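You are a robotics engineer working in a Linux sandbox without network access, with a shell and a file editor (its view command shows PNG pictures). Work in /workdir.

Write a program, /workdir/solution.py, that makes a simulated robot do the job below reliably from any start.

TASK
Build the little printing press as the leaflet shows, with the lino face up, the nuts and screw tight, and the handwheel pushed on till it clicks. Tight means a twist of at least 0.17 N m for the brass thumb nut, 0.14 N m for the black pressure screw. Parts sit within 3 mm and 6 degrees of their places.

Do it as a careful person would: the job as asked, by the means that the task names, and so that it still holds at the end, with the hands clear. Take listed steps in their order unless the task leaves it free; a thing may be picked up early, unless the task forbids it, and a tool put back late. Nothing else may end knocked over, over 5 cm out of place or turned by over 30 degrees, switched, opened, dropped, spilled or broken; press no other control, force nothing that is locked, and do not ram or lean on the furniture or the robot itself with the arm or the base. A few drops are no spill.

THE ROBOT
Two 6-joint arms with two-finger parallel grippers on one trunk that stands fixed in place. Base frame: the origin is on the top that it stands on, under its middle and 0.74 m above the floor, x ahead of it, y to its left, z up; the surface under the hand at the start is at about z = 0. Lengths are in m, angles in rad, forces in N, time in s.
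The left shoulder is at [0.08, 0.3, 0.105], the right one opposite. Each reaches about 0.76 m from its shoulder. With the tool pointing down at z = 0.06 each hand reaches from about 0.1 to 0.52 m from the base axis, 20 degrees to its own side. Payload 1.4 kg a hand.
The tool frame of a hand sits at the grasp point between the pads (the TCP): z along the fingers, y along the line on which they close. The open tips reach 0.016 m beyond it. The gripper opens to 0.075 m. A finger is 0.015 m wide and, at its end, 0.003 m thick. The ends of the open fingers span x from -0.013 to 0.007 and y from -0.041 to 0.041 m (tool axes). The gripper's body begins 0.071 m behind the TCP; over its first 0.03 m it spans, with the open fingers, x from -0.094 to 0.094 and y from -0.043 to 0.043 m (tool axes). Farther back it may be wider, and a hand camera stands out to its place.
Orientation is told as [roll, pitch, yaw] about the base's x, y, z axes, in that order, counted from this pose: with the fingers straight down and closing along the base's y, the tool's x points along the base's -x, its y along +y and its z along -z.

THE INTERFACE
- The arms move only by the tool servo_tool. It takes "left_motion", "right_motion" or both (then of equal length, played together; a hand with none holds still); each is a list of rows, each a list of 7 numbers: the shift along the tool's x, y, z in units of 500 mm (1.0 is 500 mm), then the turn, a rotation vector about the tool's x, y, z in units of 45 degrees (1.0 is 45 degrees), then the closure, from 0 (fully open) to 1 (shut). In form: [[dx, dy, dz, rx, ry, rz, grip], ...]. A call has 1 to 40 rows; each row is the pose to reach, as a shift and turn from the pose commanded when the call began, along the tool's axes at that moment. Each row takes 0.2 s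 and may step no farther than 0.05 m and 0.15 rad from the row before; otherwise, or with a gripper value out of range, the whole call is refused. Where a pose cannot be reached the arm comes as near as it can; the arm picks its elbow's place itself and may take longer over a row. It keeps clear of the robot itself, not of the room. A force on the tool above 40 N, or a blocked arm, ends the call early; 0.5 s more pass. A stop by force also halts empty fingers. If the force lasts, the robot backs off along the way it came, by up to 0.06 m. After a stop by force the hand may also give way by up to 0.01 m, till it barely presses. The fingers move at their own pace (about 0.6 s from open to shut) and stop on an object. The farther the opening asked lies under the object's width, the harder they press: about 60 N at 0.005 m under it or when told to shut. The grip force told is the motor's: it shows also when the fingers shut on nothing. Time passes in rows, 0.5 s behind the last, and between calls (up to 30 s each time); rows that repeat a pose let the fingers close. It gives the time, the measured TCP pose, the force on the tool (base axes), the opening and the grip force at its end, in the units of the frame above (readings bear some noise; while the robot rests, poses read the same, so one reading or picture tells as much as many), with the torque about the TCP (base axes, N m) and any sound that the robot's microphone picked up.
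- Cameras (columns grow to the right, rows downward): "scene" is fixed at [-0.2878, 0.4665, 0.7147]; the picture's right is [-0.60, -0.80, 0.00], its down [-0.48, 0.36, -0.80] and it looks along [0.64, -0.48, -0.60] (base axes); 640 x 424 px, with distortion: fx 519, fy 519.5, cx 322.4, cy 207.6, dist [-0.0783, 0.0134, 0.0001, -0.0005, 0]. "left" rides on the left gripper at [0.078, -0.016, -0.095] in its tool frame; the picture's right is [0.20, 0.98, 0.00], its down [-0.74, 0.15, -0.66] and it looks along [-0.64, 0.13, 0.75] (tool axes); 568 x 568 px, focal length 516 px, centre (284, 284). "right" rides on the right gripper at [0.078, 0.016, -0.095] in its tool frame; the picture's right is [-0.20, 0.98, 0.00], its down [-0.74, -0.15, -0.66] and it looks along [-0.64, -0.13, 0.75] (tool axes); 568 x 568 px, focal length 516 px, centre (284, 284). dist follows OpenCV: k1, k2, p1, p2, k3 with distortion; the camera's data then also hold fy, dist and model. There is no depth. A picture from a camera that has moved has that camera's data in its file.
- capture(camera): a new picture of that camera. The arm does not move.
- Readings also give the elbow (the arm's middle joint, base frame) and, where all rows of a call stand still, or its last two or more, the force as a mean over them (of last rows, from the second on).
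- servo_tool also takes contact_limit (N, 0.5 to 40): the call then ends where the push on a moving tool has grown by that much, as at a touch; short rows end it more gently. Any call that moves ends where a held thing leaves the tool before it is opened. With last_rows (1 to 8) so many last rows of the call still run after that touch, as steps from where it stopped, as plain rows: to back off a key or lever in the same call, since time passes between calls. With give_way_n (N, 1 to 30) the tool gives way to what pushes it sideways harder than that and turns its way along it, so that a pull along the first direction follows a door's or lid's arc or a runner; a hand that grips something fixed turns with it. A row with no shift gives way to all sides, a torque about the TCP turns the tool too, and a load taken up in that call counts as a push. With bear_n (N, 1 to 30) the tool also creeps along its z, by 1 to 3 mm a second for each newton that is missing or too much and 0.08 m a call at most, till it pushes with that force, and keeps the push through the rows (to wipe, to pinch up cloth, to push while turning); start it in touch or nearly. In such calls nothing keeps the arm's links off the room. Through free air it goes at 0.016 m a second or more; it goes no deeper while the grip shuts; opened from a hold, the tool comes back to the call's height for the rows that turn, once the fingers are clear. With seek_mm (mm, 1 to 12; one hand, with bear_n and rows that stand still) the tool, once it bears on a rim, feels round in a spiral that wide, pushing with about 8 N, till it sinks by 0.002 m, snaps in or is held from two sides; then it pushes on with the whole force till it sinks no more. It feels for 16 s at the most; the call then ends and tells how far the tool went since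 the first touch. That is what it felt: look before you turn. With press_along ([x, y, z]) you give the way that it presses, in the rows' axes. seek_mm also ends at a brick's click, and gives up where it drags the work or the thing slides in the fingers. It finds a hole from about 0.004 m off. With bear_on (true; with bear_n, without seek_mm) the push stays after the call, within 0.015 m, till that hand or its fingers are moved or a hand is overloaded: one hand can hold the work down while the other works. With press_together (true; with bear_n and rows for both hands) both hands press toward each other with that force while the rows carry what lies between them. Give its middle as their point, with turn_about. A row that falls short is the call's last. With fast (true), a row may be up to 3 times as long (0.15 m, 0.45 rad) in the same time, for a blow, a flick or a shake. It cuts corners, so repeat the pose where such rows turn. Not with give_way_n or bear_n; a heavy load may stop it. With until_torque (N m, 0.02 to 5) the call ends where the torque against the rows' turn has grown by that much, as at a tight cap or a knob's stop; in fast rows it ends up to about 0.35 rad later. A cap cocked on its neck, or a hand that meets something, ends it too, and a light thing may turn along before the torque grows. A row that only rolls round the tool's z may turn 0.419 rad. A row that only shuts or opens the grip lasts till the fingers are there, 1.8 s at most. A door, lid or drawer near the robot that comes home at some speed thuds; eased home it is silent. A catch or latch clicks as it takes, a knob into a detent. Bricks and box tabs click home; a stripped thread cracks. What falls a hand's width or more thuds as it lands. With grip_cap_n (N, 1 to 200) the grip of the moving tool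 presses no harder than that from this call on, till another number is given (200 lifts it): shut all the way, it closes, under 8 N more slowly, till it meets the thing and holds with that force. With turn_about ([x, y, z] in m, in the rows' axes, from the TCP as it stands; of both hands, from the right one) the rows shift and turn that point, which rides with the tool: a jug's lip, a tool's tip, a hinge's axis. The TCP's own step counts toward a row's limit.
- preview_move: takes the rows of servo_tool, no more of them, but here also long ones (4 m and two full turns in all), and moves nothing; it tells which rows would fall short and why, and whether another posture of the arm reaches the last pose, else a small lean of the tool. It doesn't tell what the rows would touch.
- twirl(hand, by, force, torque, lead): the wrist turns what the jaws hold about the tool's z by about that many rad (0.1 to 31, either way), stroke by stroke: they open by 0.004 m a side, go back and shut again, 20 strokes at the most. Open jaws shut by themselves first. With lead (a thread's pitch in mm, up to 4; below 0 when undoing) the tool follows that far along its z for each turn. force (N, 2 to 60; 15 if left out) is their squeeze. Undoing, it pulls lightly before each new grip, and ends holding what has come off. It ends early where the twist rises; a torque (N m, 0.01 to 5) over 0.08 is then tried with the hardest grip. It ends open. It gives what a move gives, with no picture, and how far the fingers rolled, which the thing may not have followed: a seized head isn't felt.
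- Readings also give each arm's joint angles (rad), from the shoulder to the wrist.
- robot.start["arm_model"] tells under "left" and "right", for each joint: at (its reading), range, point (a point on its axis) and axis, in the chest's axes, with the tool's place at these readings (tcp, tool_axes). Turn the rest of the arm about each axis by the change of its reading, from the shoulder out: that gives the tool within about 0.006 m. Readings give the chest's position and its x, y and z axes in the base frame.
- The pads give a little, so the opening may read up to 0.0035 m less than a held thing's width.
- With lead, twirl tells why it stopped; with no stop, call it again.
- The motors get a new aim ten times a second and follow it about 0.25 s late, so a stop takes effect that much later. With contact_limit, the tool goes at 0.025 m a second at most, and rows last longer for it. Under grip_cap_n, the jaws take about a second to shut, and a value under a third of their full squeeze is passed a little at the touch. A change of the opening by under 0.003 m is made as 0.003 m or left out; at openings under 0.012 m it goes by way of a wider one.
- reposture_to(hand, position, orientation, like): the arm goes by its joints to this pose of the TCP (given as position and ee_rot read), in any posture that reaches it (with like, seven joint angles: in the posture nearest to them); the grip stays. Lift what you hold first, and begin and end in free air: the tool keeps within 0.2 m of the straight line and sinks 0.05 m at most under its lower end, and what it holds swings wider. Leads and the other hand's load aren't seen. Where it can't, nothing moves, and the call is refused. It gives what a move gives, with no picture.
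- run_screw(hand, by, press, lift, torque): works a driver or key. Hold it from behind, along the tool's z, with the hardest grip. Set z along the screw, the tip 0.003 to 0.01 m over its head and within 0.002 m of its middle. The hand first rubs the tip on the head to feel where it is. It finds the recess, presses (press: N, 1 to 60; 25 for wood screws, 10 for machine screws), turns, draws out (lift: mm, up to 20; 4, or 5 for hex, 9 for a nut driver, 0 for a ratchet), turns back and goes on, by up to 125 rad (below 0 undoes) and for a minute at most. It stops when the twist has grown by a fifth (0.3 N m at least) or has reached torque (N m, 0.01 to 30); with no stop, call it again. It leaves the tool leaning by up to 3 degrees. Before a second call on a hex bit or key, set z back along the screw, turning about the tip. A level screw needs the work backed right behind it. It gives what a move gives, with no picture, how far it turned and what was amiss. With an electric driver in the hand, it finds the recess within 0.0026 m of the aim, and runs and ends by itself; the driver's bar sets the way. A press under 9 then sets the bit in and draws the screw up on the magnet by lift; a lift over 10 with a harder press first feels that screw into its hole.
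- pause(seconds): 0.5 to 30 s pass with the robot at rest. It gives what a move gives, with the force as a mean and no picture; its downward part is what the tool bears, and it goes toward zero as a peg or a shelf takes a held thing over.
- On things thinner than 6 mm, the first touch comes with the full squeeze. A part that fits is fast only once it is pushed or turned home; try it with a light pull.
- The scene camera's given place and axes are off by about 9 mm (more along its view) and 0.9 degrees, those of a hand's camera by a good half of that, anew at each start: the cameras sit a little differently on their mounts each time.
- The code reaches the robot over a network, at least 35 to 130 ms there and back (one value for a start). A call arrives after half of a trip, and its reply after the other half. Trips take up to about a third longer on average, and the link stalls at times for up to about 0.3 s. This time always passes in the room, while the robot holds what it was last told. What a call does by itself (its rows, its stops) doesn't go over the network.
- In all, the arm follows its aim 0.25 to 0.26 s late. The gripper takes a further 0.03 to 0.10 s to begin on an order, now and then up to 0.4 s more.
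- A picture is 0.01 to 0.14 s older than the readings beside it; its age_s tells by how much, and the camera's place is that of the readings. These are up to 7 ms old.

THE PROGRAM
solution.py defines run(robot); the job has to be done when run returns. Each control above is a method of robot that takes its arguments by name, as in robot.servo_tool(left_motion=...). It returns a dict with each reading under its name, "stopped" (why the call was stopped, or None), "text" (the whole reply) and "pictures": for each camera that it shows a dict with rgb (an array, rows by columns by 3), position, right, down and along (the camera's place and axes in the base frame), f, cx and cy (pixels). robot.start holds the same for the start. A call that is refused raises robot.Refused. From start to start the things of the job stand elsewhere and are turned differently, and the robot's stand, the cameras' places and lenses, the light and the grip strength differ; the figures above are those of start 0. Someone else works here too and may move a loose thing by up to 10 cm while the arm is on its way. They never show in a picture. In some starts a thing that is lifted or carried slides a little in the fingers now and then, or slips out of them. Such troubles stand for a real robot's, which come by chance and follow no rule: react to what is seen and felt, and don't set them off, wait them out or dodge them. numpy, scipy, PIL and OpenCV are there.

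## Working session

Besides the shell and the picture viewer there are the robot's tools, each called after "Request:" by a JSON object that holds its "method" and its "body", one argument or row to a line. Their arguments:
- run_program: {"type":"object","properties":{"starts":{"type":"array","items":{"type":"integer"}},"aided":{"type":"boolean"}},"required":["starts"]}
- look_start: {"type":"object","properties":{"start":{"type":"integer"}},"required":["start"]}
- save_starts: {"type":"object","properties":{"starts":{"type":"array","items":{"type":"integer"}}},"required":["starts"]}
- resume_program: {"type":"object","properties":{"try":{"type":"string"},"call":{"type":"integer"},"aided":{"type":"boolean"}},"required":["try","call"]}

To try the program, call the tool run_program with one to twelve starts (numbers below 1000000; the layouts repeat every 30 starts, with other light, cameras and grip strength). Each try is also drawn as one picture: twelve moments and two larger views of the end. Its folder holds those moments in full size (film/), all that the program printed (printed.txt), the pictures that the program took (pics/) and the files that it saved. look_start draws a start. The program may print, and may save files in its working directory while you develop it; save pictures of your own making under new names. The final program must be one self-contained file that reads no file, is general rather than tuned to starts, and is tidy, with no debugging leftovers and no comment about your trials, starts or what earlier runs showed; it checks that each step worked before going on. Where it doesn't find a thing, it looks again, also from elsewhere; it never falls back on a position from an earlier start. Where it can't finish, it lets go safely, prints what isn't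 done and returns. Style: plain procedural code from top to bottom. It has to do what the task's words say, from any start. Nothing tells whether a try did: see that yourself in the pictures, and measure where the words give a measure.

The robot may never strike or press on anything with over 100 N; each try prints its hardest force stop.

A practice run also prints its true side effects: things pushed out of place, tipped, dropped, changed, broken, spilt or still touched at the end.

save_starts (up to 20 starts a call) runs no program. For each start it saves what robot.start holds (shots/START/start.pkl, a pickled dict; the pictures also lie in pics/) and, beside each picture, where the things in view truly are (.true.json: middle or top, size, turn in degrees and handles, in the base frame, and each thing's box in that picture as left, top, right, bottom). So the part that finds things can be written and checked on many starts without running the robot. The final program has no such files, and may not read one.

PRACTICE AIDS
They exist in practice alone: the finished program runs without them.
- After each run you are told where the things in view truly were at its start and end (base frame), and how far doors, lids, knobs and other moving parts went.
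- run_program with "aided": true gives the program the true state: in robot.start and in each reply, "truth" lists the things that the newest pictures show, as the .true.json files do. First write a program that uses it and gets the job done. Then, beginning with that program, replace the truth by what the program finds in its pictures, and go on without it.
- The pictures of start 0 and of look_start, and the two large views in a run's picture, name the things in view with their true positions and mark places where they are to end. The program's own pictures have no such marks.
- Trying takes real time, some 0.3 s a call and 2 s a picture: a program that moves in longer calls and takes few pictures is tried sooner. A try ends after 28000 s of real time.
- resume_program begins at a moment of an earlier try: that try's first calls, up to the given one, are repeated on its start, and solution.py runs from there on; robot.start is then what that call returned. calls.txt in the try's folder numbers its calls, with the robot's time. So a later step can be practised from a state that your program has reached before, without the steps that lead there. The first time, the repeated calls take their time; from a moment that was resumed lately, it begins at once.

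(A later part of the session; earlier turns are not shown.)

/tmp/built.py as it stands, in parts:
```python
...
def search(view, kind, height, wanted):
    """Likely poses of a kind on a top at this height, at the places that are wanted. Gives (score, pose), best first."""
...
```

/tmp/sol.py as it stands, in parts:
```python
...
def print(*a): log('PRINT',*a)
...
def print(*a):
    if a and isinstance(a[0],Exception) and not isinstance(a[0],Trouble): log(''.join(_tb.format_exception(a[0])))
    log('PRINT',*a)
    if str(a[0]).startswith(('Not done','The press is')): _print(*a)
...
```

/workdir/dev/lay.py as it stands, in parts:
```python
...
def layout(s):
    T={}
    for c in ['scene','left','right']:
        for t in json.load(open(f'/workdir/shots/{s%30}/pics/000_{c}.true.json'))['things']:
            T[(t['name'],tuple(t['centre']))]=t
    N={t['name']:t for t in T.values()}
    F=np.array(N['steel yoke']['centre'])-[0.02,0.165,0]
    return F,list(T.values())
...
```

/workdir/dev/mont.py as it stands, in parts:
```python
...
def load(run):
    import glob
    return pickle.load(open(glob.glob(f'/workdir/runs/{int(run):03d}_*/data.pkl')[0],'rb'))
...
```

Request:
{"method": "run_program", "body": {
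  "starts": [210,211,218,219,220,224,230,231,233,235],
  "aided": false
}}

```text
start 210: the program ran to its end; ended at 2860 s after 1095 calls; force stops 0; side effects: none; picture: runs/038_start210/film.png
truly, at the start (base frame, m): bronze fork bearing middle [0.275, 0.263, 0.021], turned 22.0 degrees; black pressure block middle [0.356, 0.057, 0.014], turned 132.0 degrees; bronze fork bearing middle [0.235, -0.136, 0.024], turned 93.0 degrees; black pressure block middle [0.443, -0.215, 0.014], turned -89.0 degrees; steel roller middle [0.26, -0.337, 0.026], turned 151.0 degrees; press bed middle [0.39, 0.17, 0.021], turned -90.0 degrees; lino block middle [0.178, 0.169, 0.01], turned 61.0 degrees; black rubber roller middle [0.35, -0.325, 0.026], turned 171.0 degrees; steel yoke middle [0.4, 0.035, 0.021], turned -90.0 degrees; green bridge plate middle [0.457, -0.398, 0.013], turned -171.0 degrees; brass thumb nut middle [0.44, -0.522, 0.007], turned 90.0 degrees; brass thumb nut middle [0.434, -0.47, 0.013], turned 57.0 degrees; black pressure screw middle [0.502, 0.034, 0.021], turned 69.0 degrees; red handwheel middle [0.326, -0.442, 0.034], turned -180.0 degrees; press frame middle [0.38, -0.13, 0.079], turned -90.0 degrees; press parts board middle [0.36, -0.13, 0.015], turned -90.0 degrees
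truly, at the end (base frame, m): bronze fork bearing middle [0.379, -0.171, 0.046], turned 89.0 degrees; bronze fork bearing middle [0.38, -0.089, 0.046], turned 90.0 degrees; black pressure block middle [0.38, -0.089, 0.106], turned -90.0 degrees; steel roller middle [0.379, -0.141, 0.042], turned 178.0 degrees; press bed middle [0.379, -0.13, 0.061], turned -91.0 degrees; lino block middle [0.38, -0.13, 0.068], turned -91.0 degrees; black rubber roller middle [0.379, -0.131, 0.088], turned 180.0 degrees; steel yoke middle [0.379, -0.13, 0.119], turned -90.0 degrees; green bridge plate middle [0.379, -0.131, 0.135], turned -90.0 degrees; brass thumb nut middle [0.398, -0.171, 0.145], turned 168.0 degrees; brass thumb nut middle [0.361, -0.089, 0.145], turned 86.0 degrees; black pressure screw middle [0.379, -0.131, 0.149], turned 120.0 degrees; red handwheel middle [0.378, -0.202, 0.042], turned 179.0 degrees; folded red t-shirt middle [0.3, -0.665, 0.031], turned -89.0 degrees; folded red t-shirt middle [0.31, -0.661, 0.01], turned -91.0 degrees; press frame middle [0.38, -0.13, 0.079], turned -90.0 degrees
The press is built.

start 211: the program ran to its end; ended at 2727 s after 1069 calls; force stops 0; side effects: none; picture: runs/038_start211/film.png
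truly, at the start (base frame, m): bronze fork bearing middle [0.164, 0.214, 0.024], turned 88.0 degrees; black pressure block middle [0.266, 0.204, 0.014], turned 38.0 degrees; bronze fork bearing middle [0.205, 0.023, 0.024], turned -168.0 degrees; black pressure block middle [0.348, -0.125, 0.014], turned 3.0 degrees; steel roller middle [0.21, -0.237, 0.026], turned 150.0 degrees; press bed middle [0.34, 0.27, 0.021], turned -90.0 degrees; lino block middle [0.193, 0.358, 0.011], turned -40.0 degrees; black rubber roller middle [0.3, -0.225, 0.026], turned 175.0 degrees; steel yoke middle [0.35, 0.135, 0.021], turned -90.0 degrees; green bridge plate middle [0.499, -0.314, 0.011], turned 160.0 degrees; brass thumb nut middle [0.384, -0.343, 0.013], turned -105.0 degrees; brass thumb nut middle [0.345, -0.389, 0.013], turned -45.0 degrees; black pressure screw middle [0.445, 0.185, 0.021], turned -14.0 degrees; red handwheel middle [0.276, -0.342, 0.034], turned -180.0 degrees; press frame middle [0.33, -0.03, 0.079], turned -90.0 degrees; blue postcard pack middle [0.612, -0.46, 0.011], turned -93.0 degrees
truly, at the end (base frame, m): bronze fork bearing middle [0.331, 0.011, 0.046], turned 90.0 degrees; black pressure block middle [0.33, -0.071, 0.106], turned 90.0 degrees; bronze fork bearing middle [0.33, -0.071, 0.046], turned 89.0 degrees; black pressure block middle [0.331, 0.011, 0.106], turned -91.0 degrees; steel roller middle [0.33, -0.041, 0.042], turned -1.0 degrees; press bed middle [0.33, -0.03, 0.061], turned -90.0 degrees; lino block middle [0.33, -0.03, 0.068], turned -90.0 degrees; black rubber roller middle [0.33, -0.03, 0.088], turned -1.0 degrees; steel yoke middle [0.33, -0.03, 0.119], turned -90.0 degrees; green bridge plate middle [0.33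, -0.03, 0.135], turned -90.0 degrees; brass thumb nut middle [0.312, 0.011, 0.145], turned -47.0 degrees; brass thumb nut middle [0.349, -0.071, 0.145], turned 63.0 degrees; black pressure screw middle [0.33, -0.03, 0.149], turned 135.0 degrees; red handwheel middle [0.329, -0.102, 0.042], turned 179.0 degrees; folded red t-shirt middle [0.25, -0.565, 0.031], turned -89.0 degrees; folded red t-shirt middle [0.26, -0.561, 0.01], turned -91.0 degrees
The press is built.

start 218: the program ran to its end; ended at 2662 s after 1028 calls; force stops 0; side effects: none; picture: runs/038_start218/film.png
truly, at the start (base frame, m): bronze fork bearing middle [0.241, 0.276, 0.024], turned 77.0 degrees; black pressure block middle [0.452, 0.156, 0.014], turned 144.0 degrees; bronze fork bearing middle [0.215, -0.093, 0.024], turned 171.0 degrees; black pressure block middle [0.486, 0.005, 0.014], turned 2.0 degrees; steel roller middle [0.26, -0.287, 0.026], turned 148.0 degrees; press bed middle [0.39, 0.22, 0.021], turned -90.0 degrees; lino block middle [0.183, 0.05, 0.01], turned 93.0 degrees; black rubber roller middle [0.35, -0.275, 0.026], turned 174.0 degrees; steel yoke middle [0.4, 0.085, 0.021], turned -90.0 degrees; green bridge plate middle [0.484, -0.308, 0.02], turned 40.0 degrees; brass thumb nut middle [0.312, -0.428, 0.013], turned -120.0 degrees; brass thumb nut middle [0.475, -0.39, 0.013], turned -90.0 degrees; black pressure screw middle [0.346, 0.148, 0.021], turned -96.0 degrees; red handwheel middle [0.326, -0.392, 0.034], turned -180.0 degrees; press frame middle [0.38, -0.08, 0.079], turned -90.0 degrees; press parts board middle [0.36, -0.08, 0.015], turned -90.0 degrees
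truly, at the end (base frame, m): bronze fork bearing middle [0.379, -0.12, 0.046], turned -90.0 degrees; black pressure block middle [0.38, -0.12, 0.106], turned 90.0 degrees; black pressure block middle [0.38, -0.038, 0.106], turned -90.0 degrees; steel roller middle [0.379, -0.09, 0.042], turned 93.0 degrees; press bed middle [0.38, -0.079, 0.061], turned -90.0 degrees; lino block middle [0.38, -0.079, 0.068], turned 90.0 degrees; black rubber roller middle [0.38, -0.079, 0.088], turned -2.0 degrees; steel yoke middle [0.379, -0.079, 0.119], turned -90.0 degrees; green bridge plate middle [0.38, -0.079, 0.135], turned 90.0 degrees; brass thumb nut middle [0.398, -0.12, 0.145], turned 0.0 degrees; brass thumb nut middle [0.361, -0.038, 0.145], turned -101.0 degrees; black pressure screw middle [0.38, -0.079, 0.149], turned -162.0 degrees; red handwheel middle [0.379, -0.151, 0.042], turned 180.0 degrees; folded red t-shirt middle [0.3, -0.615, 0.031], turned -89.0 degrees; folded red t-shirt middle [0.31, -0.611, 0.01], turned -91.0 degrees; press frame middle [0.379, -0.079, 0.079], turned -90.0 degrees
The press is built.

start 219: the program ran to its end; ended at 5577 s after 1599 calls; force stops 0; side effects: none; picture: runs/038_start219/film.png
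truly, at the start (base frame, m): bronze fork bearing middle [0.179, 0.165, 0.024], turned -164.0 degrees; black pressure block middle [0.438, 0.258, 0.014], turned 56.0 degrees; bronze fork bearing middle [0.234, 0.399, 0.024], turned 25.0 degrees; black pressure block middle [0.415, 0.119, 0.014], turned -166.0 degrees; steel roller middle [0.21, -0.187, 0.026], turned 159.0 degrees; press bed middle [0.34, 0.32, 0.021], turned -90.0 degrees; lino block middle [0.157, 0.394, 0.012], turned 126.0 degrees; black rubber roller middle [0.3, -0.175, 0.026], turned -176.0 degrees; steel yoke middle [0.35, 0.185, 0.021], turned -90.0 degrees; green bridge plate middle [0.404, -0.107, 0.019], turned 113.0 degrees; brass thumb nut middle [0.432, -0.32, 0.013], turned -104.0 degrees; brass thumb nut middle [0.473, -0.319, 0.007], turned 106.0 degrees; black pressure screw middle [0.293, 0.259, 0.021], turned 107.0 degrees; red handwheel middle [0.276, -0.292, 0.034], turned -180.0 degrees; blue postcard pack middle [0.612, -0.41, 0.011], turned -93.0 degrees; press leaflet middle [0.581, 0.08, 0.133], turned -90.0 degrees
truly, at the end (base frame, m): green bridge plate middle [0.331, 0.019, 0.135], turned 90.0 degrees; brass thumb nut middle [0.312, 0.061, 0.145], turned -86.0 degrees; brass thumb nut middle [0.573, -0.315, 0.007], turned 110.0 degrees; black pressure screw middle [0.293, 0.259, 0.021], turned 81.0 degrees; red handwheel middle [0.276, -0.292, 0.034], turned -180.0 degrees; folded red t-shirt middle [0.25, -0.515, 0.031], turned -89.0 degrees; folded red t-shirt middle [0.26, -0.511, 0.01], turned -91.0 degrees; blue postcard pack middle [0.612, -0.41, 0.011], turned -93.0 degrees; press frame middle [0.33, 0.02, 0.079], turned -90.0 degrees; blue relief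 ink can middle [0.512, 0.68, 0.027], turned -90.0 degrees; press parts board middle [0.31, 0.02, 0.015], turned -90.0 degrees; cream postcard pack middle [0.607, -0.55, 0.011], turned -86.0 degrees
the left arm finds no free way
no nut was found
no nut was found
no nut was found
no nut was found
no nut was found
no nut was found
no nut was found
no nut was found
no nut was found
no nut was found
no nut was found
no nut was found
no nut was found
no nut was found
the nut could not be fitted
Not done: fit the nut, fit the screw, fit the handwheel

start 220: the program ran to its end; ended at 3051 s after 1114 calls; force stops 0; side effects: none; picture: runs/038_start220/film.png
truly, at the start (base frame, m): bronze fork bearing middle [0.167, -0.119, 0.024], turned -138.0 degrees; black pressure block middle [0.287, 0.077, 0.014], turned -80.0 degrees; bronze fork bearing middle [0.21, 0.219, 0.024], turned -20.0 degrees; black pressure block middle [0.278, -0.047, 0.014], turned -102.0 degrees; steel roller middle [0.21, -0.337, 0.026], turned 149.0 degrees; press bed middle [0.34, 0.17, 0.021], turned -90.0 degrees; lino block middle [0.165, 0.023, 0.013], turned 32.0 degrees; black rubber roller middle [0.3, -0.325, 0.026], turned -179.0 degrees; steel yoke middle [0.35, 0.035, 0.021], turned -90.0 degrees; green bridge plate middle [0.466, -0.375, 0.015], turned 151.0 degrees; brass thumb nut middle [0.461, -0.521, 0.007], turned 121.0 degrees; brass thumb nut middle [0.409, -0.482, 0.013], turned 42.0 degrees; black pressure screw middle [0.443, 0.048, 0.021], turned -107.0 degrees; red handwheel middle [0.276, -0.442, 0.034], turned -180.0 degrees; press frame middle [0.33, -0.13, 0.079], turned -90.0 degrees; press parts board middle [0.31, -0.13,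 0.015], turned -90.0 degrees
truly, at the end (base frame, m): bronze fork bearing middle [0.329, -0.087, 0.046], turned 90.0 degrees; black pressure block middle [0.329, -0.087, 0.106], turned -90.0 degrees; press bed middle [0.328, -0.128, 0.061], turned -90.0 degrees; lino block middle [0.328, -0.128, 0.068], turned 90.0 degrees; black rubber roller middle [0.329, -0.129, 0.088], turned 179.0 degrees; steel yoke middle [0.33, -0.128, 0.119], turned -90.0 degrees; green bridge plate middle [0.329, -0.128, 0.135], turned -90.0 degrees; brass thumb nut middle [0.311, -0.087, 0.145], turned -134.0 degrees; brass thumb nut middle [0.348, -0.17, 0.145], turned 59.0 degrees; black pressure screw middle [0.329, -0.128, 0.149], turned 132.0 degrees; red handwheel middle [0.328, -0.201, 0.042], turned 179.0 degrees; folded red t-shirt middle [0.25, -0.665, 0.031], turned -89.0 degrees; folded red t-shirt middle [0.26, -0.661, 0.01], turned -91.0 degrees; press frame middle [0.329, -0.129, 0.079], turned -90.0 degrees; press parts board middle [0.31, -0.129, 0.015], turned -90.0 degrees; blue postcard pack middle [0.612, -0.56, 0.011], turned -93.0 degrees
The press is built.

start 224: the program ran to its end; ended at 2668 s after 1037 calls; force stops 0; side effects: none; picture: runs/038_start224/film.png
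truly, at the start (base frame, m): bronze fork bearing middle [0.17, -0.047, 0.024], turned 16.0 degrees; black pressure block middle [0.288, 0.086, 0.014], turned 8.0 degrees; bronze fork bearing middle [0.203, -0.108, 0.024], turned -106.0 degrees; black pressure block middle [0.28, 0.045, 0.014], turned -90.0 degrees; steel roller middle [0.21, -0.287, 0.026], turned 147.0 degrees; press bed middle [0.34, 0.22, 0.021], turned -90.0 degrees; lino block middle [0.131, 0.054, 0.007], turned -88.0 degrees; black rubber roller middle [0.3, -0.275, 0.026], turned 171.0 degrees; steel yoke middle [0.35, 0.085, 0.021], turned -90.0 degrees; green bridge plate middle [0.388, -0.238, 0.022], turned 168.0 degrees; brass thumb nut middle [0.377, -0.469, 0.008], turned -61.0 degrees; brass thumb nut middle [0.402, -0.411, 0.013], turned -166.0 degrees; black pressure screw middle [0.452, 0.23, 0.021], turned -9.0 degrees; red handwheel middle [0.276, -0.392, 0.034], turned -180.0 degrees; press frame middle [0.33, -0.08, 0.079], turned -90.0 degrees; press parts board middle [0.31, -0.08, 0.015], turned -90.0 degrees
truly, at the end (base frame, m): bronze fork bearing middle [0.33, -0.038, 0.046], turned -90.0 degrees; black pressure block middle [0.331, -0.038, 0.106], turned -90.0 degrees; steel roller middle [0.33, -0.09, 0.042], turned 178.0 degrees; press bed middle [0.331, -0.079, 0.061], turned -90.0 degrees; lino block middle [0.331, -0.08, 0.068], turned 90.0 degrees; black rubber roller middle [0.33, -0.08, 0.088], turned 0.0 degrees; steel yoke middle [0.33, -0.079, 0.119], turned -90.0 degrees; green bridge plate middle [0.33, -0.079, 0.135], turned -90.0 degrees; brass thumb nut middle [0.349, -0.12, 0.145], turned 23.0 degrees; brass thumb nut middle [0.312, -0.038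, 0.145], turned -102.0 degrees; black pressure screw middle [0.33, -0.079, 0.149], turned 112.0 degrees; red handwheel middle [0.329, -0.151, 0.042], turned 179.0 degrees; folded red t-shirt middle [0.25, -0.615, 0.031], turned -89.0 degrees; folded red t-shirt middle [0.26, -0.611, 0.01], turned -91.0 degrees; press frame middle [0.33, -0.079, 0.079], turned -90.0 degrees; press parts board middle [0.31, -0.08, 0.015], turned -90.0 degrees
The press is built.

start 230: the program ran to its end; ended at 2924 s after 1115 calls; force stops 0; side effects: none; picture: runs/038_start230/film.png
truly, at the start (base frame, m): bronze fork bearing middle [0.196, 0.12, 0.019], turned 26.0 degrees; bronze fork bearing middle [0.176, -0.051, 0.009], turned -167.0 degrees; black pressure block middle [0.497, -0.039, 0.014], turned -151.0 degrees; steel roller middle [0.26, -0.337, 0.026], turned 154.0 degrees; press bed middle [0.39, 0.17, 0.021], turned -90.0 degrees; lino block middle [0.2, 0.191, 0.011], turned 76.0 degrees; black rubber roller middle [0.35, -0.325, 0.026], turned 174.0 degrees; steel yoke middle [0.4, 0.035, 0.021], turned -90.0 degrees; green bridge plate middle [0.429, -0.408, 0.018], turned -76.0 degrees; brass thumb nut middle [0.373, -0.523, 0.007], turned 10.0 degrees; black pressure screw middle [0.455, 0.054, 0.021], turned -146.0 degrees; red handwheel middle [0.326, -0.442, 0.034], turned -180.0 degrees; press frame middle [0.38, -0.13, 0.079], turned -90.0 degrees; press parts board middle [0.36, -0.13, 0.015], turned -90.0 degrees; blue relief ink can middle [0.562, 0.53, 0.027], turned -90.0 degrees; press leaflet middle [0.632, -0.09, 0.133], turned -91.0 degrees
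truly, at the end (base frame, m): bronze fork bearing middle [0.38, -0.088, 0.046], turned -90.0 degrees; black pressure block middle [0.38, -0.088, 0.106], turned -90.0 degrees; press bed middle [0.38, -0.129, 0.061], turned -91.0 degrees; lino block middle [0.381, -0.129, 0.068], turned -91.0 degrees; black rubber roller middle [0.38, -0.129, 0.088], turned -6.0 degrees; steel yoke middle [0.38, -0.129, 0.119], turned -90.0 degrees; green bridge plate middle [0.381, -0.129, 0.135], turned 90.0 degrees; brass thumb nut middle [0.398, -0.17, 0.145], turned 106.0 degrees; brass thumb nut middle [0.362, -0.088, 0.145], turned 176.0 degrees; black pressure screw middle [0.381, -0.129, 0.149], turned 146.0 degrees; red handwheel middle [0.379, -0.202, 0.042], turned 180.0 degrees; folded red t-shirt middle [0.3, -0.665, 0.031], turned -89.0 degrees; folded red t-shirt middle [0.31, -0.661, 0.01], turned -91.0 degrees; press frame middle [0.38, -0.129, 0.079], turned -90.0 degrees; press parts board middle [0.36, -0.13, 0.015], turned -90.0 degrees; blue relief ink can middle [0.562, 0.53, 0.027], turned -90.0 degrees
The press is built.

start 231: the program ran to its end; ended at 2875 s after 1109 calls; force stops 0; side effects: none; picture: runs/038_start231/film.png
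truly, at the start (base frame, m): bronze fork bearing middle [0.179, -0.11, 0.014], turned 102.0 degrees; black pressure block middle [0.33, 0.115, 0.014], turned -90.0 degrees; black pressure block middle [0.497, -0.009, 0.014], turned -23.0 degrees; steel roller middle [0.26, -0.287, 0.026], turned 157.0 degrees; press bed middle [0.39, 0.22, 0.021], turned -90.0 degrees; lino block middle [0.13, 0.113, 0.007], turned 13.0 degrees; black rubber roller middle [0.35, -0.275, 0.026], turned 172.0 degrees; steel yoke middle [0.4, 0.085, 0.021], turned -90.0 degrees; green bridge plate middle [0.467, -0.282, 0.023], turned -69.0 degrees; brass thumb nut middle [0.483, -0.448, 0.013], turned -61.0 degrees; brass thumb nut middle [0.387, -0.384, 0.013], turned -142.0 degrees; red handwheel middle [0.326, -0.392, 0.034], turned -180.0 degrees; press frame middle [0.38, -0.08, 0.079], turned -90.0 degrees; press parts board middle [0.36, -0.08, 0.015], turned -90.0 degrees; folded red t-shirt middle [0.31, -0.611, 0.01], turned -91.0 degrees; folded red t-shirt middle [0.3, -0.615, 0.031], turned -89.0 degrees
truly, at the end (base frame, m): bronze fork bearing middle [0.38, -0.121, 0.046], turned -91.0 degrees; black pressure block middle [0.381, -0.039, 0.106], turned -90.0 degrees; bronze fork bearing middle [0.381, -0.039, 0.046], turned -90.0 degrees; steel roller middle [0.38, -0.092, 0.042], turned 179.0 degrees; press bed middle [0.38, -0.08, 0.061], turned -90.0 degrees; lino block middle [0.38, -0.08, 0.068], turned -90.0 degrees; black rubber roller middle [0.38, -0.08, 0.088], turned 1.0 degrees; green bridge plate middle [0.38, -0.081, 0.135], turned 89.0 degrees; brass thumb nut middle [0.362, -0.039, 0.145], turned -70.0 degrees; brass thumb nut middle [0.398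, -0.121, 0.145], turned -113.0 degrees; black pressure screw middle [0.38, -0.081, 0.149], turned 126.0 degrees; red handwheel middle [0.379, -0.153, 0.042], turned -1.0 degrees; folded red t-shirt middle [0.3, -0.615, 0.031], turned -89.0 degrees; folded red t-shirt middle [0.31, -0.611, 0.01], turned -91.0 degrees; press frame middle [0.38, -0.08, 0.079], turned -90.0 degrees; press parts board middle [0.36, -0.08, 0.015], turned -90.0 degrees
the lino is not where it was seen
The press is built.

start 233: the program ran to its end; ended at 2792 s after 1088 calls; force stops 0; side effects: none; picture: runs/038_start233/film.png
truly, at the start (base frame, m): bronze fork bearing middle [0.214, 0.2, 0.024], turned -173.0 degrees; black pressure block middle [0.33, 0.265, 0.014], turned -90.0 degrees; bronze fork bearing middle [0.273, 0.235, 0.024], turned -117.0 degrees; black pressure block middle [0.347, 0.201, 0.014], turned -78.0 degrees; steel roller middle [0.26, -0.137, 0.026], turned 144.0 degrees; press bed middle [0.39, 0.37, 0.021], turned -90.0 degrees; lino block middle [0.246, 0.061, 0.013], turned 166.0 degrees; black rubber roller middle [0.35, -0.125, 0.026], turned 173.0 degrees; steel yoke middle [0.4, 0.235, 0.021], turned -90.0 degrees; green bridge plate middle [0.419, -0.158, 0.021], turned 112.0 degrees; brass thumb nut middle [0.523, -0.269, 0.007], turned 12.0 degrees; brass thumb nut middle [0.468, -0.304, 0.013], turned 162.0 degrees; black pressure screw middle [0.393, 0.31, 0.021], turned -94.0 degrees; red handwheel middle [0.326, -0.242, 0.034], turned -180.0 degrees; folded red t-shirt middle [0.3, -0.465, 0.031], turned -89.0 degrees; folded red t-shirt middle [0.31, -0.461, 0.01], turned -91.0 degrees
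truly, at the end (base frame, m): bronze fork bearing middle [0.38, 0.029, 0.046], turned -90.0 degrees; black pressure block middle [0.38, 0.029, 0.106], turned -90.0 degrees; bronze fork bearing middle [0.381, 0.111, 0.046], turned -90.0 degrees; black pressure block middle [0.38, 0.111, 0.106], turned -90.0 degrees; steel roller middle [0.38, 0.059, 0.042], turned -1.0 degrees; press bed middle [0.379, 0.07, 0.061], turned -90.0 degrees; lino block middle [0.379, 0.07, 0.068], turned 90.0 degrees; black rubber roller middle [0.38, 0.07, 0.088], turned 179.0 degrees; steel yoke middle [0.38, 0.07, 0.119], turned -90.0 degrees; green bridge plate middle [0.38, 0.07, 0.135], turned 90.0 degrees; brass thumb nut middle [0.398, 0.029, 0.145], turned 44.0 degrees; brass thumb nut middle [0.362, 0.111, 0.145], turned -154.0 degrees; black pressure screw middle [0.38, 0.07, 0.149], turned 149.0 degrees; folded red t-shirt middle [0.3, -0.465, 0.031], turned -89.0 degrees; folded red t-shirt middle [0.31, -0.461, 0.01], turned -91.0 degrees; press frame middle [0.38, 0.07, 0.079], turned -90.0 degrees
the fingers did not close well on the handwheel
The press is built.

start 235: the program ran to its end; ended at 2944 s after 1120 calls; force stops 0; side effects: none; picture: runs/038_start235/film.png
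truly, at the start (base frame, m): bronze fork bearing middle [0.187, 0.193, 0.018], turned 50.0 degrees; black pressure block middle [0.357, 0.277, 0.014], turned -115.0 degrees; bronze fork bearing middle [0.258, 0.058, 0.024], turned -34.0 degrees; steel roller middle [0.26, -0.137, 0.026], turned 153.0 degrees; press bed middle [0.39, 0.37, 0.021], turned -90.0 degrees; lino block middle [0.308, 0.196, 0.013], turned 135.0 degrees; black rubber roller middle [0.35, -0.125, 0.026], turned 170.0 degrees; steel yoke middle [0.4, 0.235, 0.021], turned -90.0 degrees; green bridge plate middle [0.53, -0.228, 0.012], turned -29.0 degrees; brass thumb nut middle [0.382, -0.248, 0.013], turned 167.0 degrees; brass thumb nut middle [0.472, -0.306, 0.013], turned -150.0 degrees; black pressure screw middle [0.489, 0.255, 0.021], turned -136.0 degrees; red handwheel middle [0.326, -0.242, 0.034], turned -180.0 degrees; folded red t-shirt middle [0.3, -0.465, 0.031], turned -89.0 degrees; folded red t-shirt middle [0.31, -0.461, 0.01], turned -91.0 degrees; press frame middle [0.38, 0.07, 0.079], turned -90.0 degrees
truly, at the end (base frame, m): bronze fork bearing middle [0.381, 0.111, 0.046], turned -90.0 degrees; black pressure block middle [0.38, 0.111, 0.106], turned -90.0 degrees; black pressure block middle [0.38, 0.029, 0.106], turned -90.0 degrees; steel roller middle [0.38, 0.058, 0.042], turned 178.0 degrees; press bed middle [0.38, 0.07, 0.061], turned -90.0 degrees; lino block middle [0.38, 0.069, 0.068], turned 90.0 degrees; black rubber roller middle [0.38, 0.069, 0.088], turned -178.0 degrees; steel yoke middle [0.381, 0.07, 0.119], turned -90.0 degrees; green bridge plate middle [0.38, 0.069, 0.135], turned 90.0 degrees; brass thumb nut middle [0.399, 0.028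, 0.145], turned -147.0 degrees; brass thumb nut middle [0.362, 0.111, 0.145], turned -111.0 degrees; black pressure screw middle [0.38, 0.069, 0.149], turned -118.0 degrees; folded red t-shirt middle [0.3, -0.465, 0.031], turned -89.0 degrees; folded red t-shirt middle [0.31, -0.461, 0.01], turned -91.0 degrees; press frame middle [0.38, 0.069, 0.079], turned -90.0 degrees; press parts board middle [0.36, 0.07, 0.015], turned -90.0 degrees
the screw is not where it was seen
The press is built.
```

View /workdir/runs/038_start219/film.png

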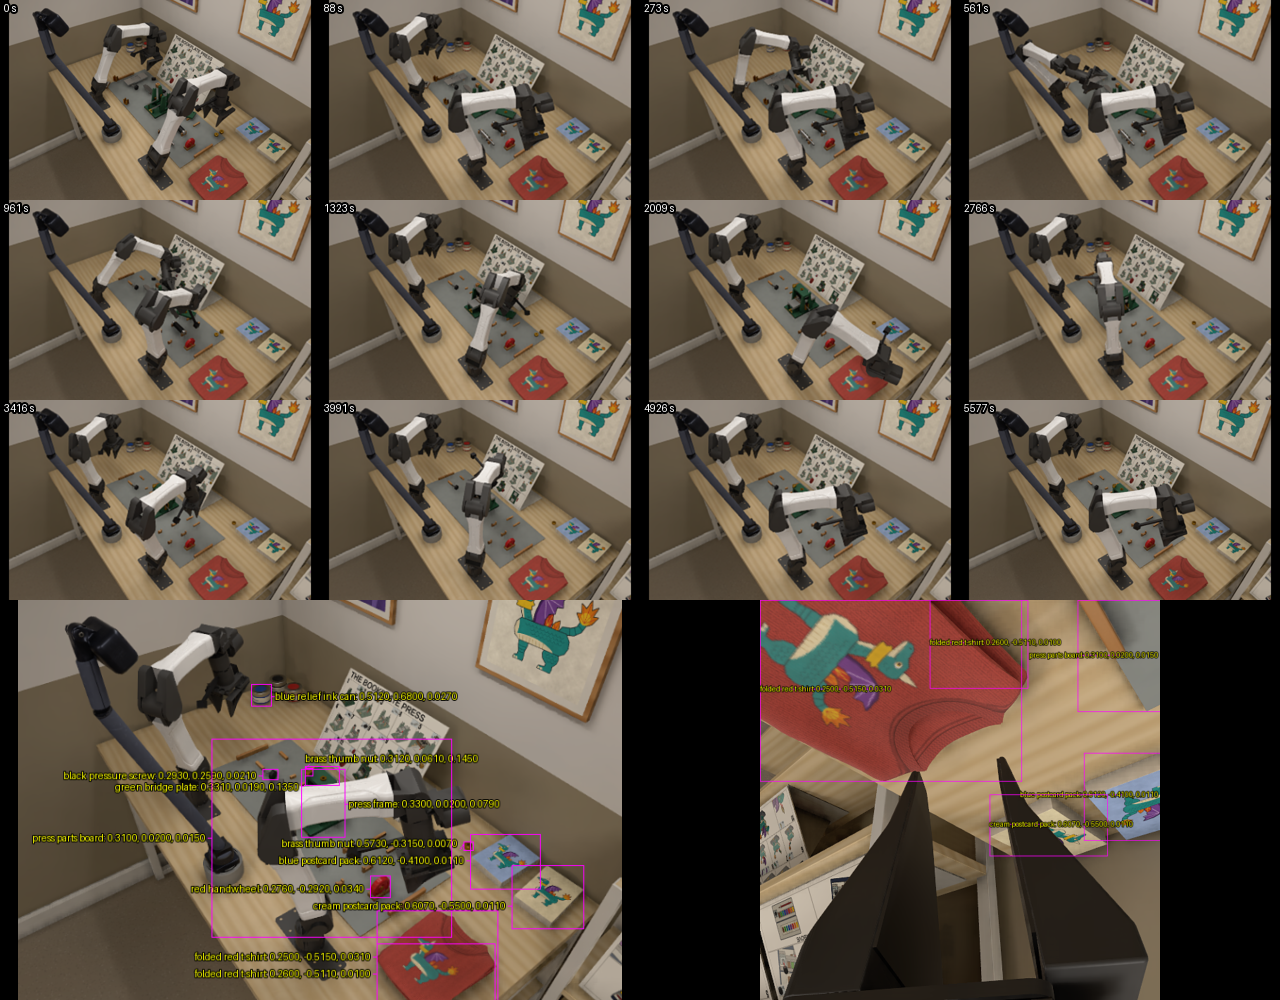

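```bash
cd /workdir; ls runs/038_start219 runs/038_start219/film | head -30; ls runs/038_start219/pics | wc -l; head -5 runs/038_start219/calls.txt | cut -c1-200; ls shots | tr '\n' ' '
```

```text
runs/038_start219:
calls.txt
film
film.png
pics
printed.txt
solution.py

runs/038_start219/film:
00_0s.png
01_88s.png
02_273s.png
03_561s.png
04_961s.png
05_1323s.png
06_2009s.png
07_2766s.png
08_3416s.png
09_3991s.png
10_4926s.png
11_5577s.png
1058
1 3.2 s servo_tool
2 8.3 s servo_tool
3 8.5 s capture
4 15.7 s servo_tool
5 17.8 s servo_tool
0 1 10 11 12 13 14 15 16 17 18 19 2 20 21 22 23 24 25 26 27 28 29 3 4 5 6 7 8 9 # Notes (dev)
```

```bash
cd /workdir; cat dev/lay.py; python - <<'E'
import json,glob,collections,numpy as np
R=collections.defaultdict(list)
for s in range(30):
    d={}
    L=[]
    for f in glob.glob('shots/%d/pics/*.true.json'%s):
        j=json.load(open(f)); j=j if isinstance(j,list) else j.get('things',j)
        L+=j
    if s==0: print(L[0])
    fr=[t for t in L if 'frame' in t['name'] and 'press' in t['name']]
    if not fr: continue
    c=np.array(fr[0]['middle'])*[1,1,0]
    for t in L:
        p=np.array(t.get('middle',t.get('top')))-c
        R[t['name']].append(np.r_[p*1000,np.array(t['size'])*1000,t.get('turn',t.get('turned',0)) or 0])
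np.set_printoptions(precision=0,suppress=True,linewidth=200)
for k,v in R.items():
    v=np.array(v);print(k,len(v),'min',v.min(0)[:3],'max',v.max(0)[:3],'size',np.median(v,0)[3:6],v[:,6].min(),v[:,6].max())
E
```

```text
import json,numpy as np,cv2
def layout(s):
    T={}
    for c in ['scene','left','right']:
        for t in json.load(open(f'/workdir/shots/{s%30}/pics/000_{c}.true.json'))['things']:
            T[(t['name'],tuple(t['centre']))]=t
    N={t['name']:t for t in T.values()}
    F=np.array(N['steel yoke']['centre'])-[0.02,0.165,0]
    return F,list(T.values())
if __name__=='__main__':
    ims=[]
    for s in range(30):
        F,T=layout(s)
        im=np.full((230,470,3),255,np.uint8)
        px=lambda p:(int(235-p[1]*400),int(222-p[0]*400))
        def rect(c,sx,sy,yaw,col,th=1):
            a=np.radians(yaw);R=np.array([[np.cos(a),-np.sin(a)],[np.sin(a),np.cos(a)]])
            P=[px(np.array(c[:2])+R@[i*sx/2,j*sy/2]) for i,j in((1,1),(1,-1),(-1,-1),(-1,1))]
            cv2.fillPoly(im,[np.array(P)],col) if th<0 else cv2.polylines(im,[np.array(P)],True,col,1)
        rect(F-[0.02,0,0],0.3,0.76,0,(200,200,200));rect(F,0.17,0.112,0,(0,100,0))
        for y in(0.3,-0.3): cv2.circle(im,px((0.06,y)),16,(0,0,0),1)
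        cv2.circle(im,px((0.04,0)),16,(0,0,0),1)
        col={'bronze':(230,130,0),'black':(0,0,0),'lino':(150,0,150),'green':(0,150,0),'brass':(200,200,0),'red':(255,0,0),'steel':(130,130,130)}
        for t in T:
            n=t['name'];k=n.split()[0]
            if n=='press bed':k='steel'
            if k not in col: continue
            sx,sy,sz=t['size']
            if t['tilt']>60: sy=sz
            rect(t['centre'],sx,sy,t['yaw']+(90 if 'roller' in n and 0 else 0),(0,0,255) if 'screw' in n else col[k],-1)
            if t['tilt'] not in(0,90) or (t['tilt']==90 and k in('bronze','brass')): cv2.putText(im,str(t['tilt']),tuple(np.array(px(t['centre']))+[8,0]),0,0.4,(255,0,0))
            if k in('bronze','lino'):
                r=np.hypot(t['centre'][0]-0.06,t['centre'][1]-0.3)
                if r<0.13 or np.hypot(t['centre'][0]-0.04,t['centre'][1])<0.14: print(s,n,t['centre'],'r %.3f'%r,t['tilt'])
        cv2.putText(im,str(s),(2,20),0,0.7,(0,0,0),2);im[:,-1]=0;im[-1]=0
        ims.append(im)
    from mont import mont
    mont(ims,4)
{'name': 'bronze fork bearing', 'centre': [0.275, 0.263, 0.021], 'size': [0.018, 0.028, 0.036], 'yaw': 22.0, 'tilt': 34, 'foot_top_z': [-0.002, 0.043], 'box': [207, 330, 214, 336]}Traceback (most recent call last):
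  File "<stdin>", line 12, in <module>
KeyError: 'middle'
```

```bash
cd /workdir/dev; python - <<'E'
import collections,numpy as np
from lay import layout
R=collections.defaultdict(list)
for s in range(30):
    F,T=layout(s)
    for t in T:
        p=np.array(t['centre'])-F*[1,1,0]
        R[t['name']].append(np.r_[p*1000,np.array(t['size'])*1000,t['yaw']])
np.set_printoptions(precision=0,suppress=True,linewidth=200)
for k,v in R.items():
    v=np.array(v);print(k,len(v),'min',v.min(0)[:3],'max',v.max(0)[:3],'size',np.median(v,0)[3:6],v[:,6].min(),v[:,6].max())
E
grep -n "PRINT.*not where" ../runs/03[0-6]*/log.txt | cut -c1-110 | head -30; grep -n "def \|class " fake.py
```

```text
bronze fork bearing 59 min [-293.  -30.    9.] max [-72. 407.  24.] size [18. 28. 36.] -173.0 171.0
black pressure block 56 min [ -67. -117.   14.] max [128. 367.  14.] size [18. 28. 16.] -176.0 165.0
steel roller 30 min [-120. -207.   26.] max [-120. -207.   26.] size [ 28.  28. 128.] 144.0 159.0
press bed 30 min [ 10. 300.  21.] max [ 10. 300.  21.] size [ 58. 150.  10.] -90.0 -90.0
lino block 28 min [-250.   -9.    7.] max [-72. 388.  13.] size [44. 54. 13.] -176.0 180.0
black rubber roller 29 min [ -30. -195.   26.] max [ -30. -195.   26.] size [28. 28. 94.] -179.0 179.0
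steel yoke 30 min [ 20. 165.  21.] max [ 20. 165.  21.] size [94. 28. 10.] -90.0 -90.0
green bridge plate 29 min [  39. -298.   11.] max [ 172. -118.   23.] size [106.  52.  14.] -179.0 168.0
brass thumb nut 59 min [ -68. -393.    7.] max [ 145. -303.   13.] size [22. 22. 14.] -178.0 178.0
black pressure screw 29 min [-72. 164.  15.] max [129. 366.  30.] size [30. 30. 48.] -169.0 162.0
red handwheel 30 min [ -56. -312.   34.] max [ -54. -312.   34.] size [56. 56. 14.] -180.0 0.0
press frame 25 min [ 0.  0. 79.] max [ 0.  0. 79.] size [112. 170. 146.] -90.0 -90.0
press parts board 23 min [-20.   0.  15.] max [-20.   0.  15.] size [760. 300.  30.] -90.0 -90.0
blue postcard pack 4 min [ 282. -430.   11.] max [ 282. -430.   11.] size [105. 148.  22.] -93.0 -93.0
blue relief ink can 6 min [182. 660.  27.] max [182. 660.  27.] size [70. 70. 54.] -90.0 -90.0
press leaflet 2 min [245.  18. 133.] max [251.  60. 133.] size [420. 193. 265.] -90.0 -90.0
folded red t-shirt 11 min [ -80. -535.   10.] max [ -70. -531.   31.] size [189. 229.  21.] -91.0 -89.0
../runs/030_start48/log.txt:128:238 PRINT the lino is not where it was seen
../runs/030_start49/log.txt:29:86 PRINT the bearing is not where it was seen
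../runs/031_start60/log.txt:297:522 PRINT the nut is not where it was seen
../runs/031_start61/log.txt:106:219 PRINT the lino is not where it was seen
../runs/031_start69/log.txt:546:1041 PRINT the handwheel is not where it was seen
../runs/031_start69/log.txt:550:1050 PRINT the handwheel is not where it was seen
../runs/031_start69/log.txt:556:1061 PRINT the handwheel is not where it was seen
../runs/031_start69/log.txt:562:1072 PRINT the handwheel is not where it was seen
../runs/031_start69/log.txt:566:1082 PRINT the handwheel is not where it was seen
../runs/031_start69/log.txt:572:1093 PRINT the handwheel is not where it was seen
../runs/031_start69/log.txt:578:1105 PRINT the handwheel is not where it was seen
../runs/031_start69/log.txt:582:1114 PRINT the handwheel is not where it was seen
../runs/032_start104/log.txt:170:320 PRINT the block is not where it was seen
../runs/032_start116/log.txt:114:233 PRINT the lino is not where it was seen
../runs/036_start141/log.txt:114:245 PRINT the lino is not where it was seen
7:def truth_pose(t):
14:def true_things(s):
27:def render(cam,things,f=516.4):
42:class Fake:
44:    class Refused(Exception): pass
45:    def __init__(s,n,blind=False):
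52:    def read(s,text='',stopped=None):
58:    def capture(s,camera):
63:    def pause(s,seconds): return s.read()
64:    def watch(s,a):
71:    def fingers(s,a,want):
90:    def servo_tool(s,left_motion=None,right_motion=None,**kw):
```

View /workdir/runs/038_start219/film/11_5577s.png

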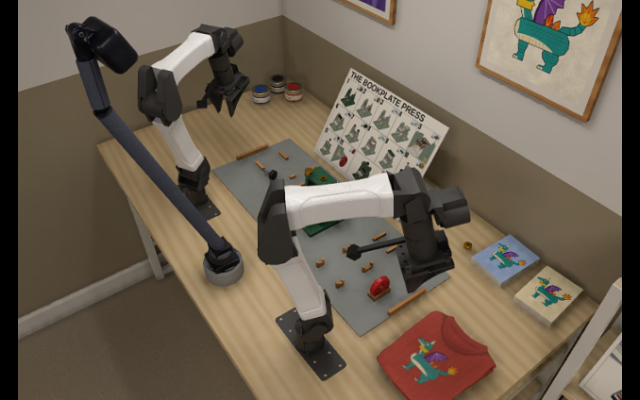

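```bash
cd /workdir/dev; cat > sur.py <<'E'
import glob,pickle,collections,numpy as np,re
from lay import layout
np.set_printoptions(precision=0,suppress=True,linewidth=200)
R=collections.defaultdict(dict)
parts=('bearing','block','roller','press bed','yoke','bridge','nut','screw','handwheel')
for f in sorted(glob.glob('../runs/0[23]*/calls.pkl')):
    s=int(re.search(r'start(\d+)',f).group(1));F,T0=layout(s);F=F*[1,1,0]
    try: L=pickle.load(open(f,'rb'))
    except Exception as e: continue
    seen=set();start=[(t['name'],np.array(t['centre'])) for t in T0]
    for n,(name,kw,r) in enumerate(L):
        T=r.get('truth') or []
        if isinstance(T,dict): T=T.get('things',[])
        for t in T:
            if not any(p in t['name'] for p in parts):
                R[t['name']][s%30]=np.r_[(np.array(t['centre'])-F)*1000,np.array(t['size'])*1000,t['yaw']]
for k,v in R.items():
    a=np.array(list(v.values()));print(k,len(v),'min',a.min(0)[:3],'max',a.max(0)[:3],'size',np.median(a,0)[3:6],a[:,6].min(),a[:,6].max())
print({s:tuple(v[[0,1,6]].round()) for s,v in sorted(R['press leaflet'].items())}.__repr__().replace('np.float64',''))
E
python sur.py
```

```text
folded red t-shirt 30 min [ -80. -535.   10.] max [ -70. -531.   31.] size [189. 229.  21.] -91.0 -89.0
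press frame 30 min [-1. -1. 79.] max [ 1. 11. 79.] size [112. 170. 146.] -90.0 -89.0
press parts board 30 min [-20.   0.  15.] max [-20.   5.  15.] size [760. 300.  30.] -90.0 -90.0
press leaflet 30 min [245.  18. 133.] max [256. 126. 133.] size [420. 193. 265.] -91.0 -90.0
blue relief ink can 23 min [182. 660.  27.] max [182. 660.  27.] size [70. 70. 54.] -90.0 -90.0
blue postcard pack 30 min [ 282. -430.   11.] max [ 282. -430.   11.] size [105. 148.  22.] -93.0 -93.0
theatre parts board 1 min [ -18.  100. -328.] max [ -18.  100. -328.] size [760. 300.  24.] -90.0 -90.0
red relief ink can 6 min [292. 600.  27.] max [292. 600.  27.] size [70. 70. 54.] -90.0 -90.0
cream postcard pack 13 min [ 277. -570.   11.] max [ 277. -570.   11.] size [105. 148.  22.] -86.0 -86.0
black relief ink can 2 min [277. 690.  27.] max [277. 690.  27.] size [70. 70. 54.] -90.0 -90.0
{0: ((255.0), (50.0), (-90.0)), 1: ((255.0), (50.0), (-90.0)), 2: ((247.0), (99.0), (-90.0)), 3: ((247.0), (67.0), (-91.0)), 4: ((255.0), (50.0), (-90.0)), 5: ((245.0), (18.0), (-90.0)), 6: ((255.0), (50.0), (-90.0)), 7: ((247.0), (32.0), (-91.0)), 8: ((248.0), (126.0), (-91.0)), 9: ((251.0), (60.0), (-90.0)), 10: ((255.0), (50.0), (-90.0)), 11: ((255.0), (50.0), (-90.0)), 12: ((255.0), (50.0), (-90.0)), 13: ((255.0), (50.0), (-90.0)), 14: ((255.0), (50.0), (-90.0)), 15: ((255.0), (50.0), (-90.0)), 16: ((255.0), (52.0), (-90.0)), 17: ((255.0), (50.0), (-90.0)), 18: ((255.0), (50.0), (-90.0)), 19: ((255.0), (50.0), (-90.0)), 20: ((253.0), (40.0), (-91.0)), 21: ((255.0), (50.0), (-90.0)), 22: ((255.0), (50.0), (-90.0)), 23: ((255.0), (50.0), (-90.0)), 24: ((255.0), (50.0), (-90.0)), 25: ((255.0), (50.0), (-90.0)), 26: ((254.0), (66.0), (-90.0)), 27: ((256.0), (51.0), (-90.0)), 28: ((255.0), (50.0), (-90.0)), 29: ((255.0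), (50.0), (-90.0))}
```

```bash
cd /workdir/dev; cat hist.py; cat > mov.py <<'E'
import glob,pickle,collections,numpy as np,re
from lay import layout
np.set_printoptions(precision=0,suppress=True,linewidth=200)
loose=('bearing','block','bridge','nut','screw','roller','bed','yoke','handwheel')
for f in sorted(glob.glob('../runs/0[23]*/calls.pkl')):
    s=int(re.search(r'start(\d+)',f).group(1));F,T0=layout(s);F=F*[1,1,0]
    L=pickle.load(open(f,'rb'))
    if len(L)<700: continue
    known=[(t['name'],np.array(t['centre'])) for t in T0];near=[]
    hands=[]
    for n,(name,kw,r) in enumerate(L):
        for a in('left','right'):
            if a+'_position' in r and r[a+'_position'][2]<0.09: hands.append(r[a+'_position'])
        T=r.get('truth') or []
        if isinstance(T,dict): T=T.get('things',[])
        for t in T:
            if not any(p in t['name'] for p in loose): continue
            c=np.array(t['centre'])
            if c[2]>0.036: continue
            d=[(np.linalg.norm(c-p),p) for k,p in known if k==t['name']]
            if d and min(x[0] for x in d)>0.02:
                if not hands or np.linalg.norm(np.array(hands[-40:])[:,:2]-c[:2],axis=1).min()>0.03:
                    p=min(d,key=lambda x:x[0])[1]
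                    print(f[8:20],n,t['name'][-12:],'from',(p-F)*1000,'to',(c-F)*1000,'d',(c-p)*1000,'base',c*1000)
            known.append((t['name'],c)) if not d or min(x[0] for x in d)>0.005 else 0
E
python mov.py | head -60
```

```text
# python hist.py RUN:START name : where a thing truly was over the run (changes only)
import sys,glob,pickle,numpy as np
r,st=sys.argv[1].split(':');d=glob.glob('/workdir/runs/%s_start%s'%(r,st))[0]
C=pickle.load(open(d+'/calls.pkl','rb'));last=[]
for n,(name,kw,res) in enumerate(C,1):
    for t in res.get('truth') or []:
        if sys.argv[2] in t['name']:
            c=np.array(t['centre'])*1000
            if not any(np.linalg.norm(c-l)<float(sys.argv[3]) for l in last[-2:]): print(n,t['name'],c.round(1),{k:v for k,v in t.items() if k in('size','turn','yaw','tilt')});last.append(c)
020_start2/c 370 steel roller from [-120. -207.   26.] to [-99. 152.  23.] d [ 21. 359.  -3.] base [281. 122.  23.]
020_start2/c 507 lino block from [-209.  282.    8.] to [-227.  294.    7.] d [-18.  12.  -1.] base [153. 264.   7.]
021_start7/c 748 ss thumb nut from [-117.  127.   13.] to [-77.  88.  13.] d [ 40. -39.   0.] base [253.  58.  13.]
021_start7/c 849 ss thumb nut from [-77.  88.  13.] to [ 68. -45.  25.] d [ 145. -133.   12.] base [398. -75.  25.]
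027_start11/ 22 fork bearing from [-163.  298.   24.] to [-76. 355.  24.] d [87. 57.  0.] base [304. 225.  24.]
027_start15/ 294 lino block from [-121.  386.   12.] to [-127.  116.   21.] d [  -6. -270.    9.] base [253. -14.  21.]
027_start16/ 308 lino block from [-227.  179.    7.] to [-130.  162.   36.] d [ 97. -17.  29.] base [250. 132.  36.]
027_start17/ 272 lino block from [-132.    5.   13.] to [-126.  -90.   20.] d [  6. -95.   7.] base [254. -70.  20.]
027_start17/ 1149 essure screw from [-53. 166.  21.] to [ 142. -116.   15.] d [ 195. -282.   -6.] base [522. -96.  15.]
027_start20/ 10 essure block from [117.  91.  14.] to [128. 289.  14.] d [ 11. 198.   0.] base [508. 159.  14.]
027_start20/ 251 lino block from [-180.  321.   11.] to [-129.  298.   35.] d [ 51. -23.  24.] base [251. 168.  35.]
027_start8/c 310 lino block from [-125.  -91.   13.] to [ -77. -121.   13.] d [ 48. -30.   0.] base [ 303. -201.   13.]
030_start34/ 861 essure screw from [ 90. 165.  30.] to [-133.    8.   26.] d [-223. -157.   -4.] base [197. -22.  26.]
030_start34/ 862 essure screw from [-133.    8.   26.] to [-189.  -10.   18.] d [-56. -18.  -8.] base [141. -40.  18.]
030_start34/ 863 essure screw from [-189.  -10.   18.] to [-283.  -26.   15.] d [-94. -16.  -3.] base [ 47. -56.  15.]
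030_start45/ 1307 ed handwheel from [ -54. -312.   34.] to [-140.   97.   34.] d [-86. 409.   0.] base [240. -33.  34.]
030_start48/ 1013 essure screw from [ 90. 165.  30.] to [77. 78. 17.] d [-13. -87. -13.] base [457.  98.  17.]
030_start49/ 84 fork bearing from [-138.   57.   16.] to [-133.   17.   18.] d [  5. -40.   2.] base [247. -13.  18.]
030_start51/ 0 essure block from [-50. 195.  14.] to [117.  71.  14.] d [ 167. -124.    0.] base [497.  -9.  14.]
031_start61/ 2 essure block from [-64. 234.  14.] to [ 18. -95.  14.] d [  82. -329.    0.] base [ 348. -125.   14.]
031_start61/ 216 lino block from [-137.  388.   11.] to [-98. 434.   7.] d [39. 46. -4.] base [232. 404.   7.]
031_start63/ 0 essure block from [112. 290.  14.] to [51. 87. 14.] d [ -61. -203.    0.] base [431.   7.  14.]
032_start101 0 fork bearing from [-163.  298.   24.] to [-76. 355.  24.] d [87. 57.  0.] base [304. 225.  24.]
032_start104 82 fork bearing from [-127.  -28.   24.] to [-114.   14.   24.] d [13. 42.  0.] base [216. -66.  24.]
032_start104 317 essure block from [-50. 125.  14.] to [-112.  137.   14.] d [-62.  12.   0.] base [218.  57.  14.]
032_start110 0 essure block from [117.  91.  14.] to [128. 289.  14.] d [ 11. 198.   0.] base [508. 159.  14.]
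032_start110 962 essure screw from [ 75. 184.  21.] to [151.  -1.  21.] d [  76. -185.    0.] base [ 531. -131.   21.]
032_start110 1074 essure screw from [-159. -134.   21.] to [-213. -153.   24.] d [-54. -19.   3.] base [ 167. -283.   24.]
032_start116 230 lino block from [-126.  299.   18.] to [-116.  244.   13.] d [ 10. -55.  -5.] base [264. 114.  13.]
032_start117 0 ss thumb nut from [  20. -328.   13.] to [ 114. -389.    8.] d [ 94. -61.  -5.] base [ 494. -519.    8.]
032_start117 452 bridge plate from [ 157. -233.   11.] to [ 121. -163.   13.] d [-36.  70.   2.] base [ 501. -293.   13.]
032_start119 440 steel yoke from [ 20. 165.  21.] to [ 62. 173.  11.] d [ 42.   8. -10.] base [442. 143.  11.]
036_start125 152 essure screw from [118. 273.  21.] to [166. 249.  24.] d [ 48. -24.   3.] base [546. 119.  24.]
036_start135 79 fork bearing from [-220.  255.   18.] to [-139.  161.   32.] d [ 81. -94.  14.] base [241.  31.  32.]
036_start141 0 essure block from [-50. 195.  14.] to [117.  71.  14.] d [ 167. -124.    0.] base [497.  -9.  14.]
036_start141 242 lino block from [-250.  193.    7.] to [-225.  246.    7.] d [25. 53.  0.] base [155. 166.   7.]
```

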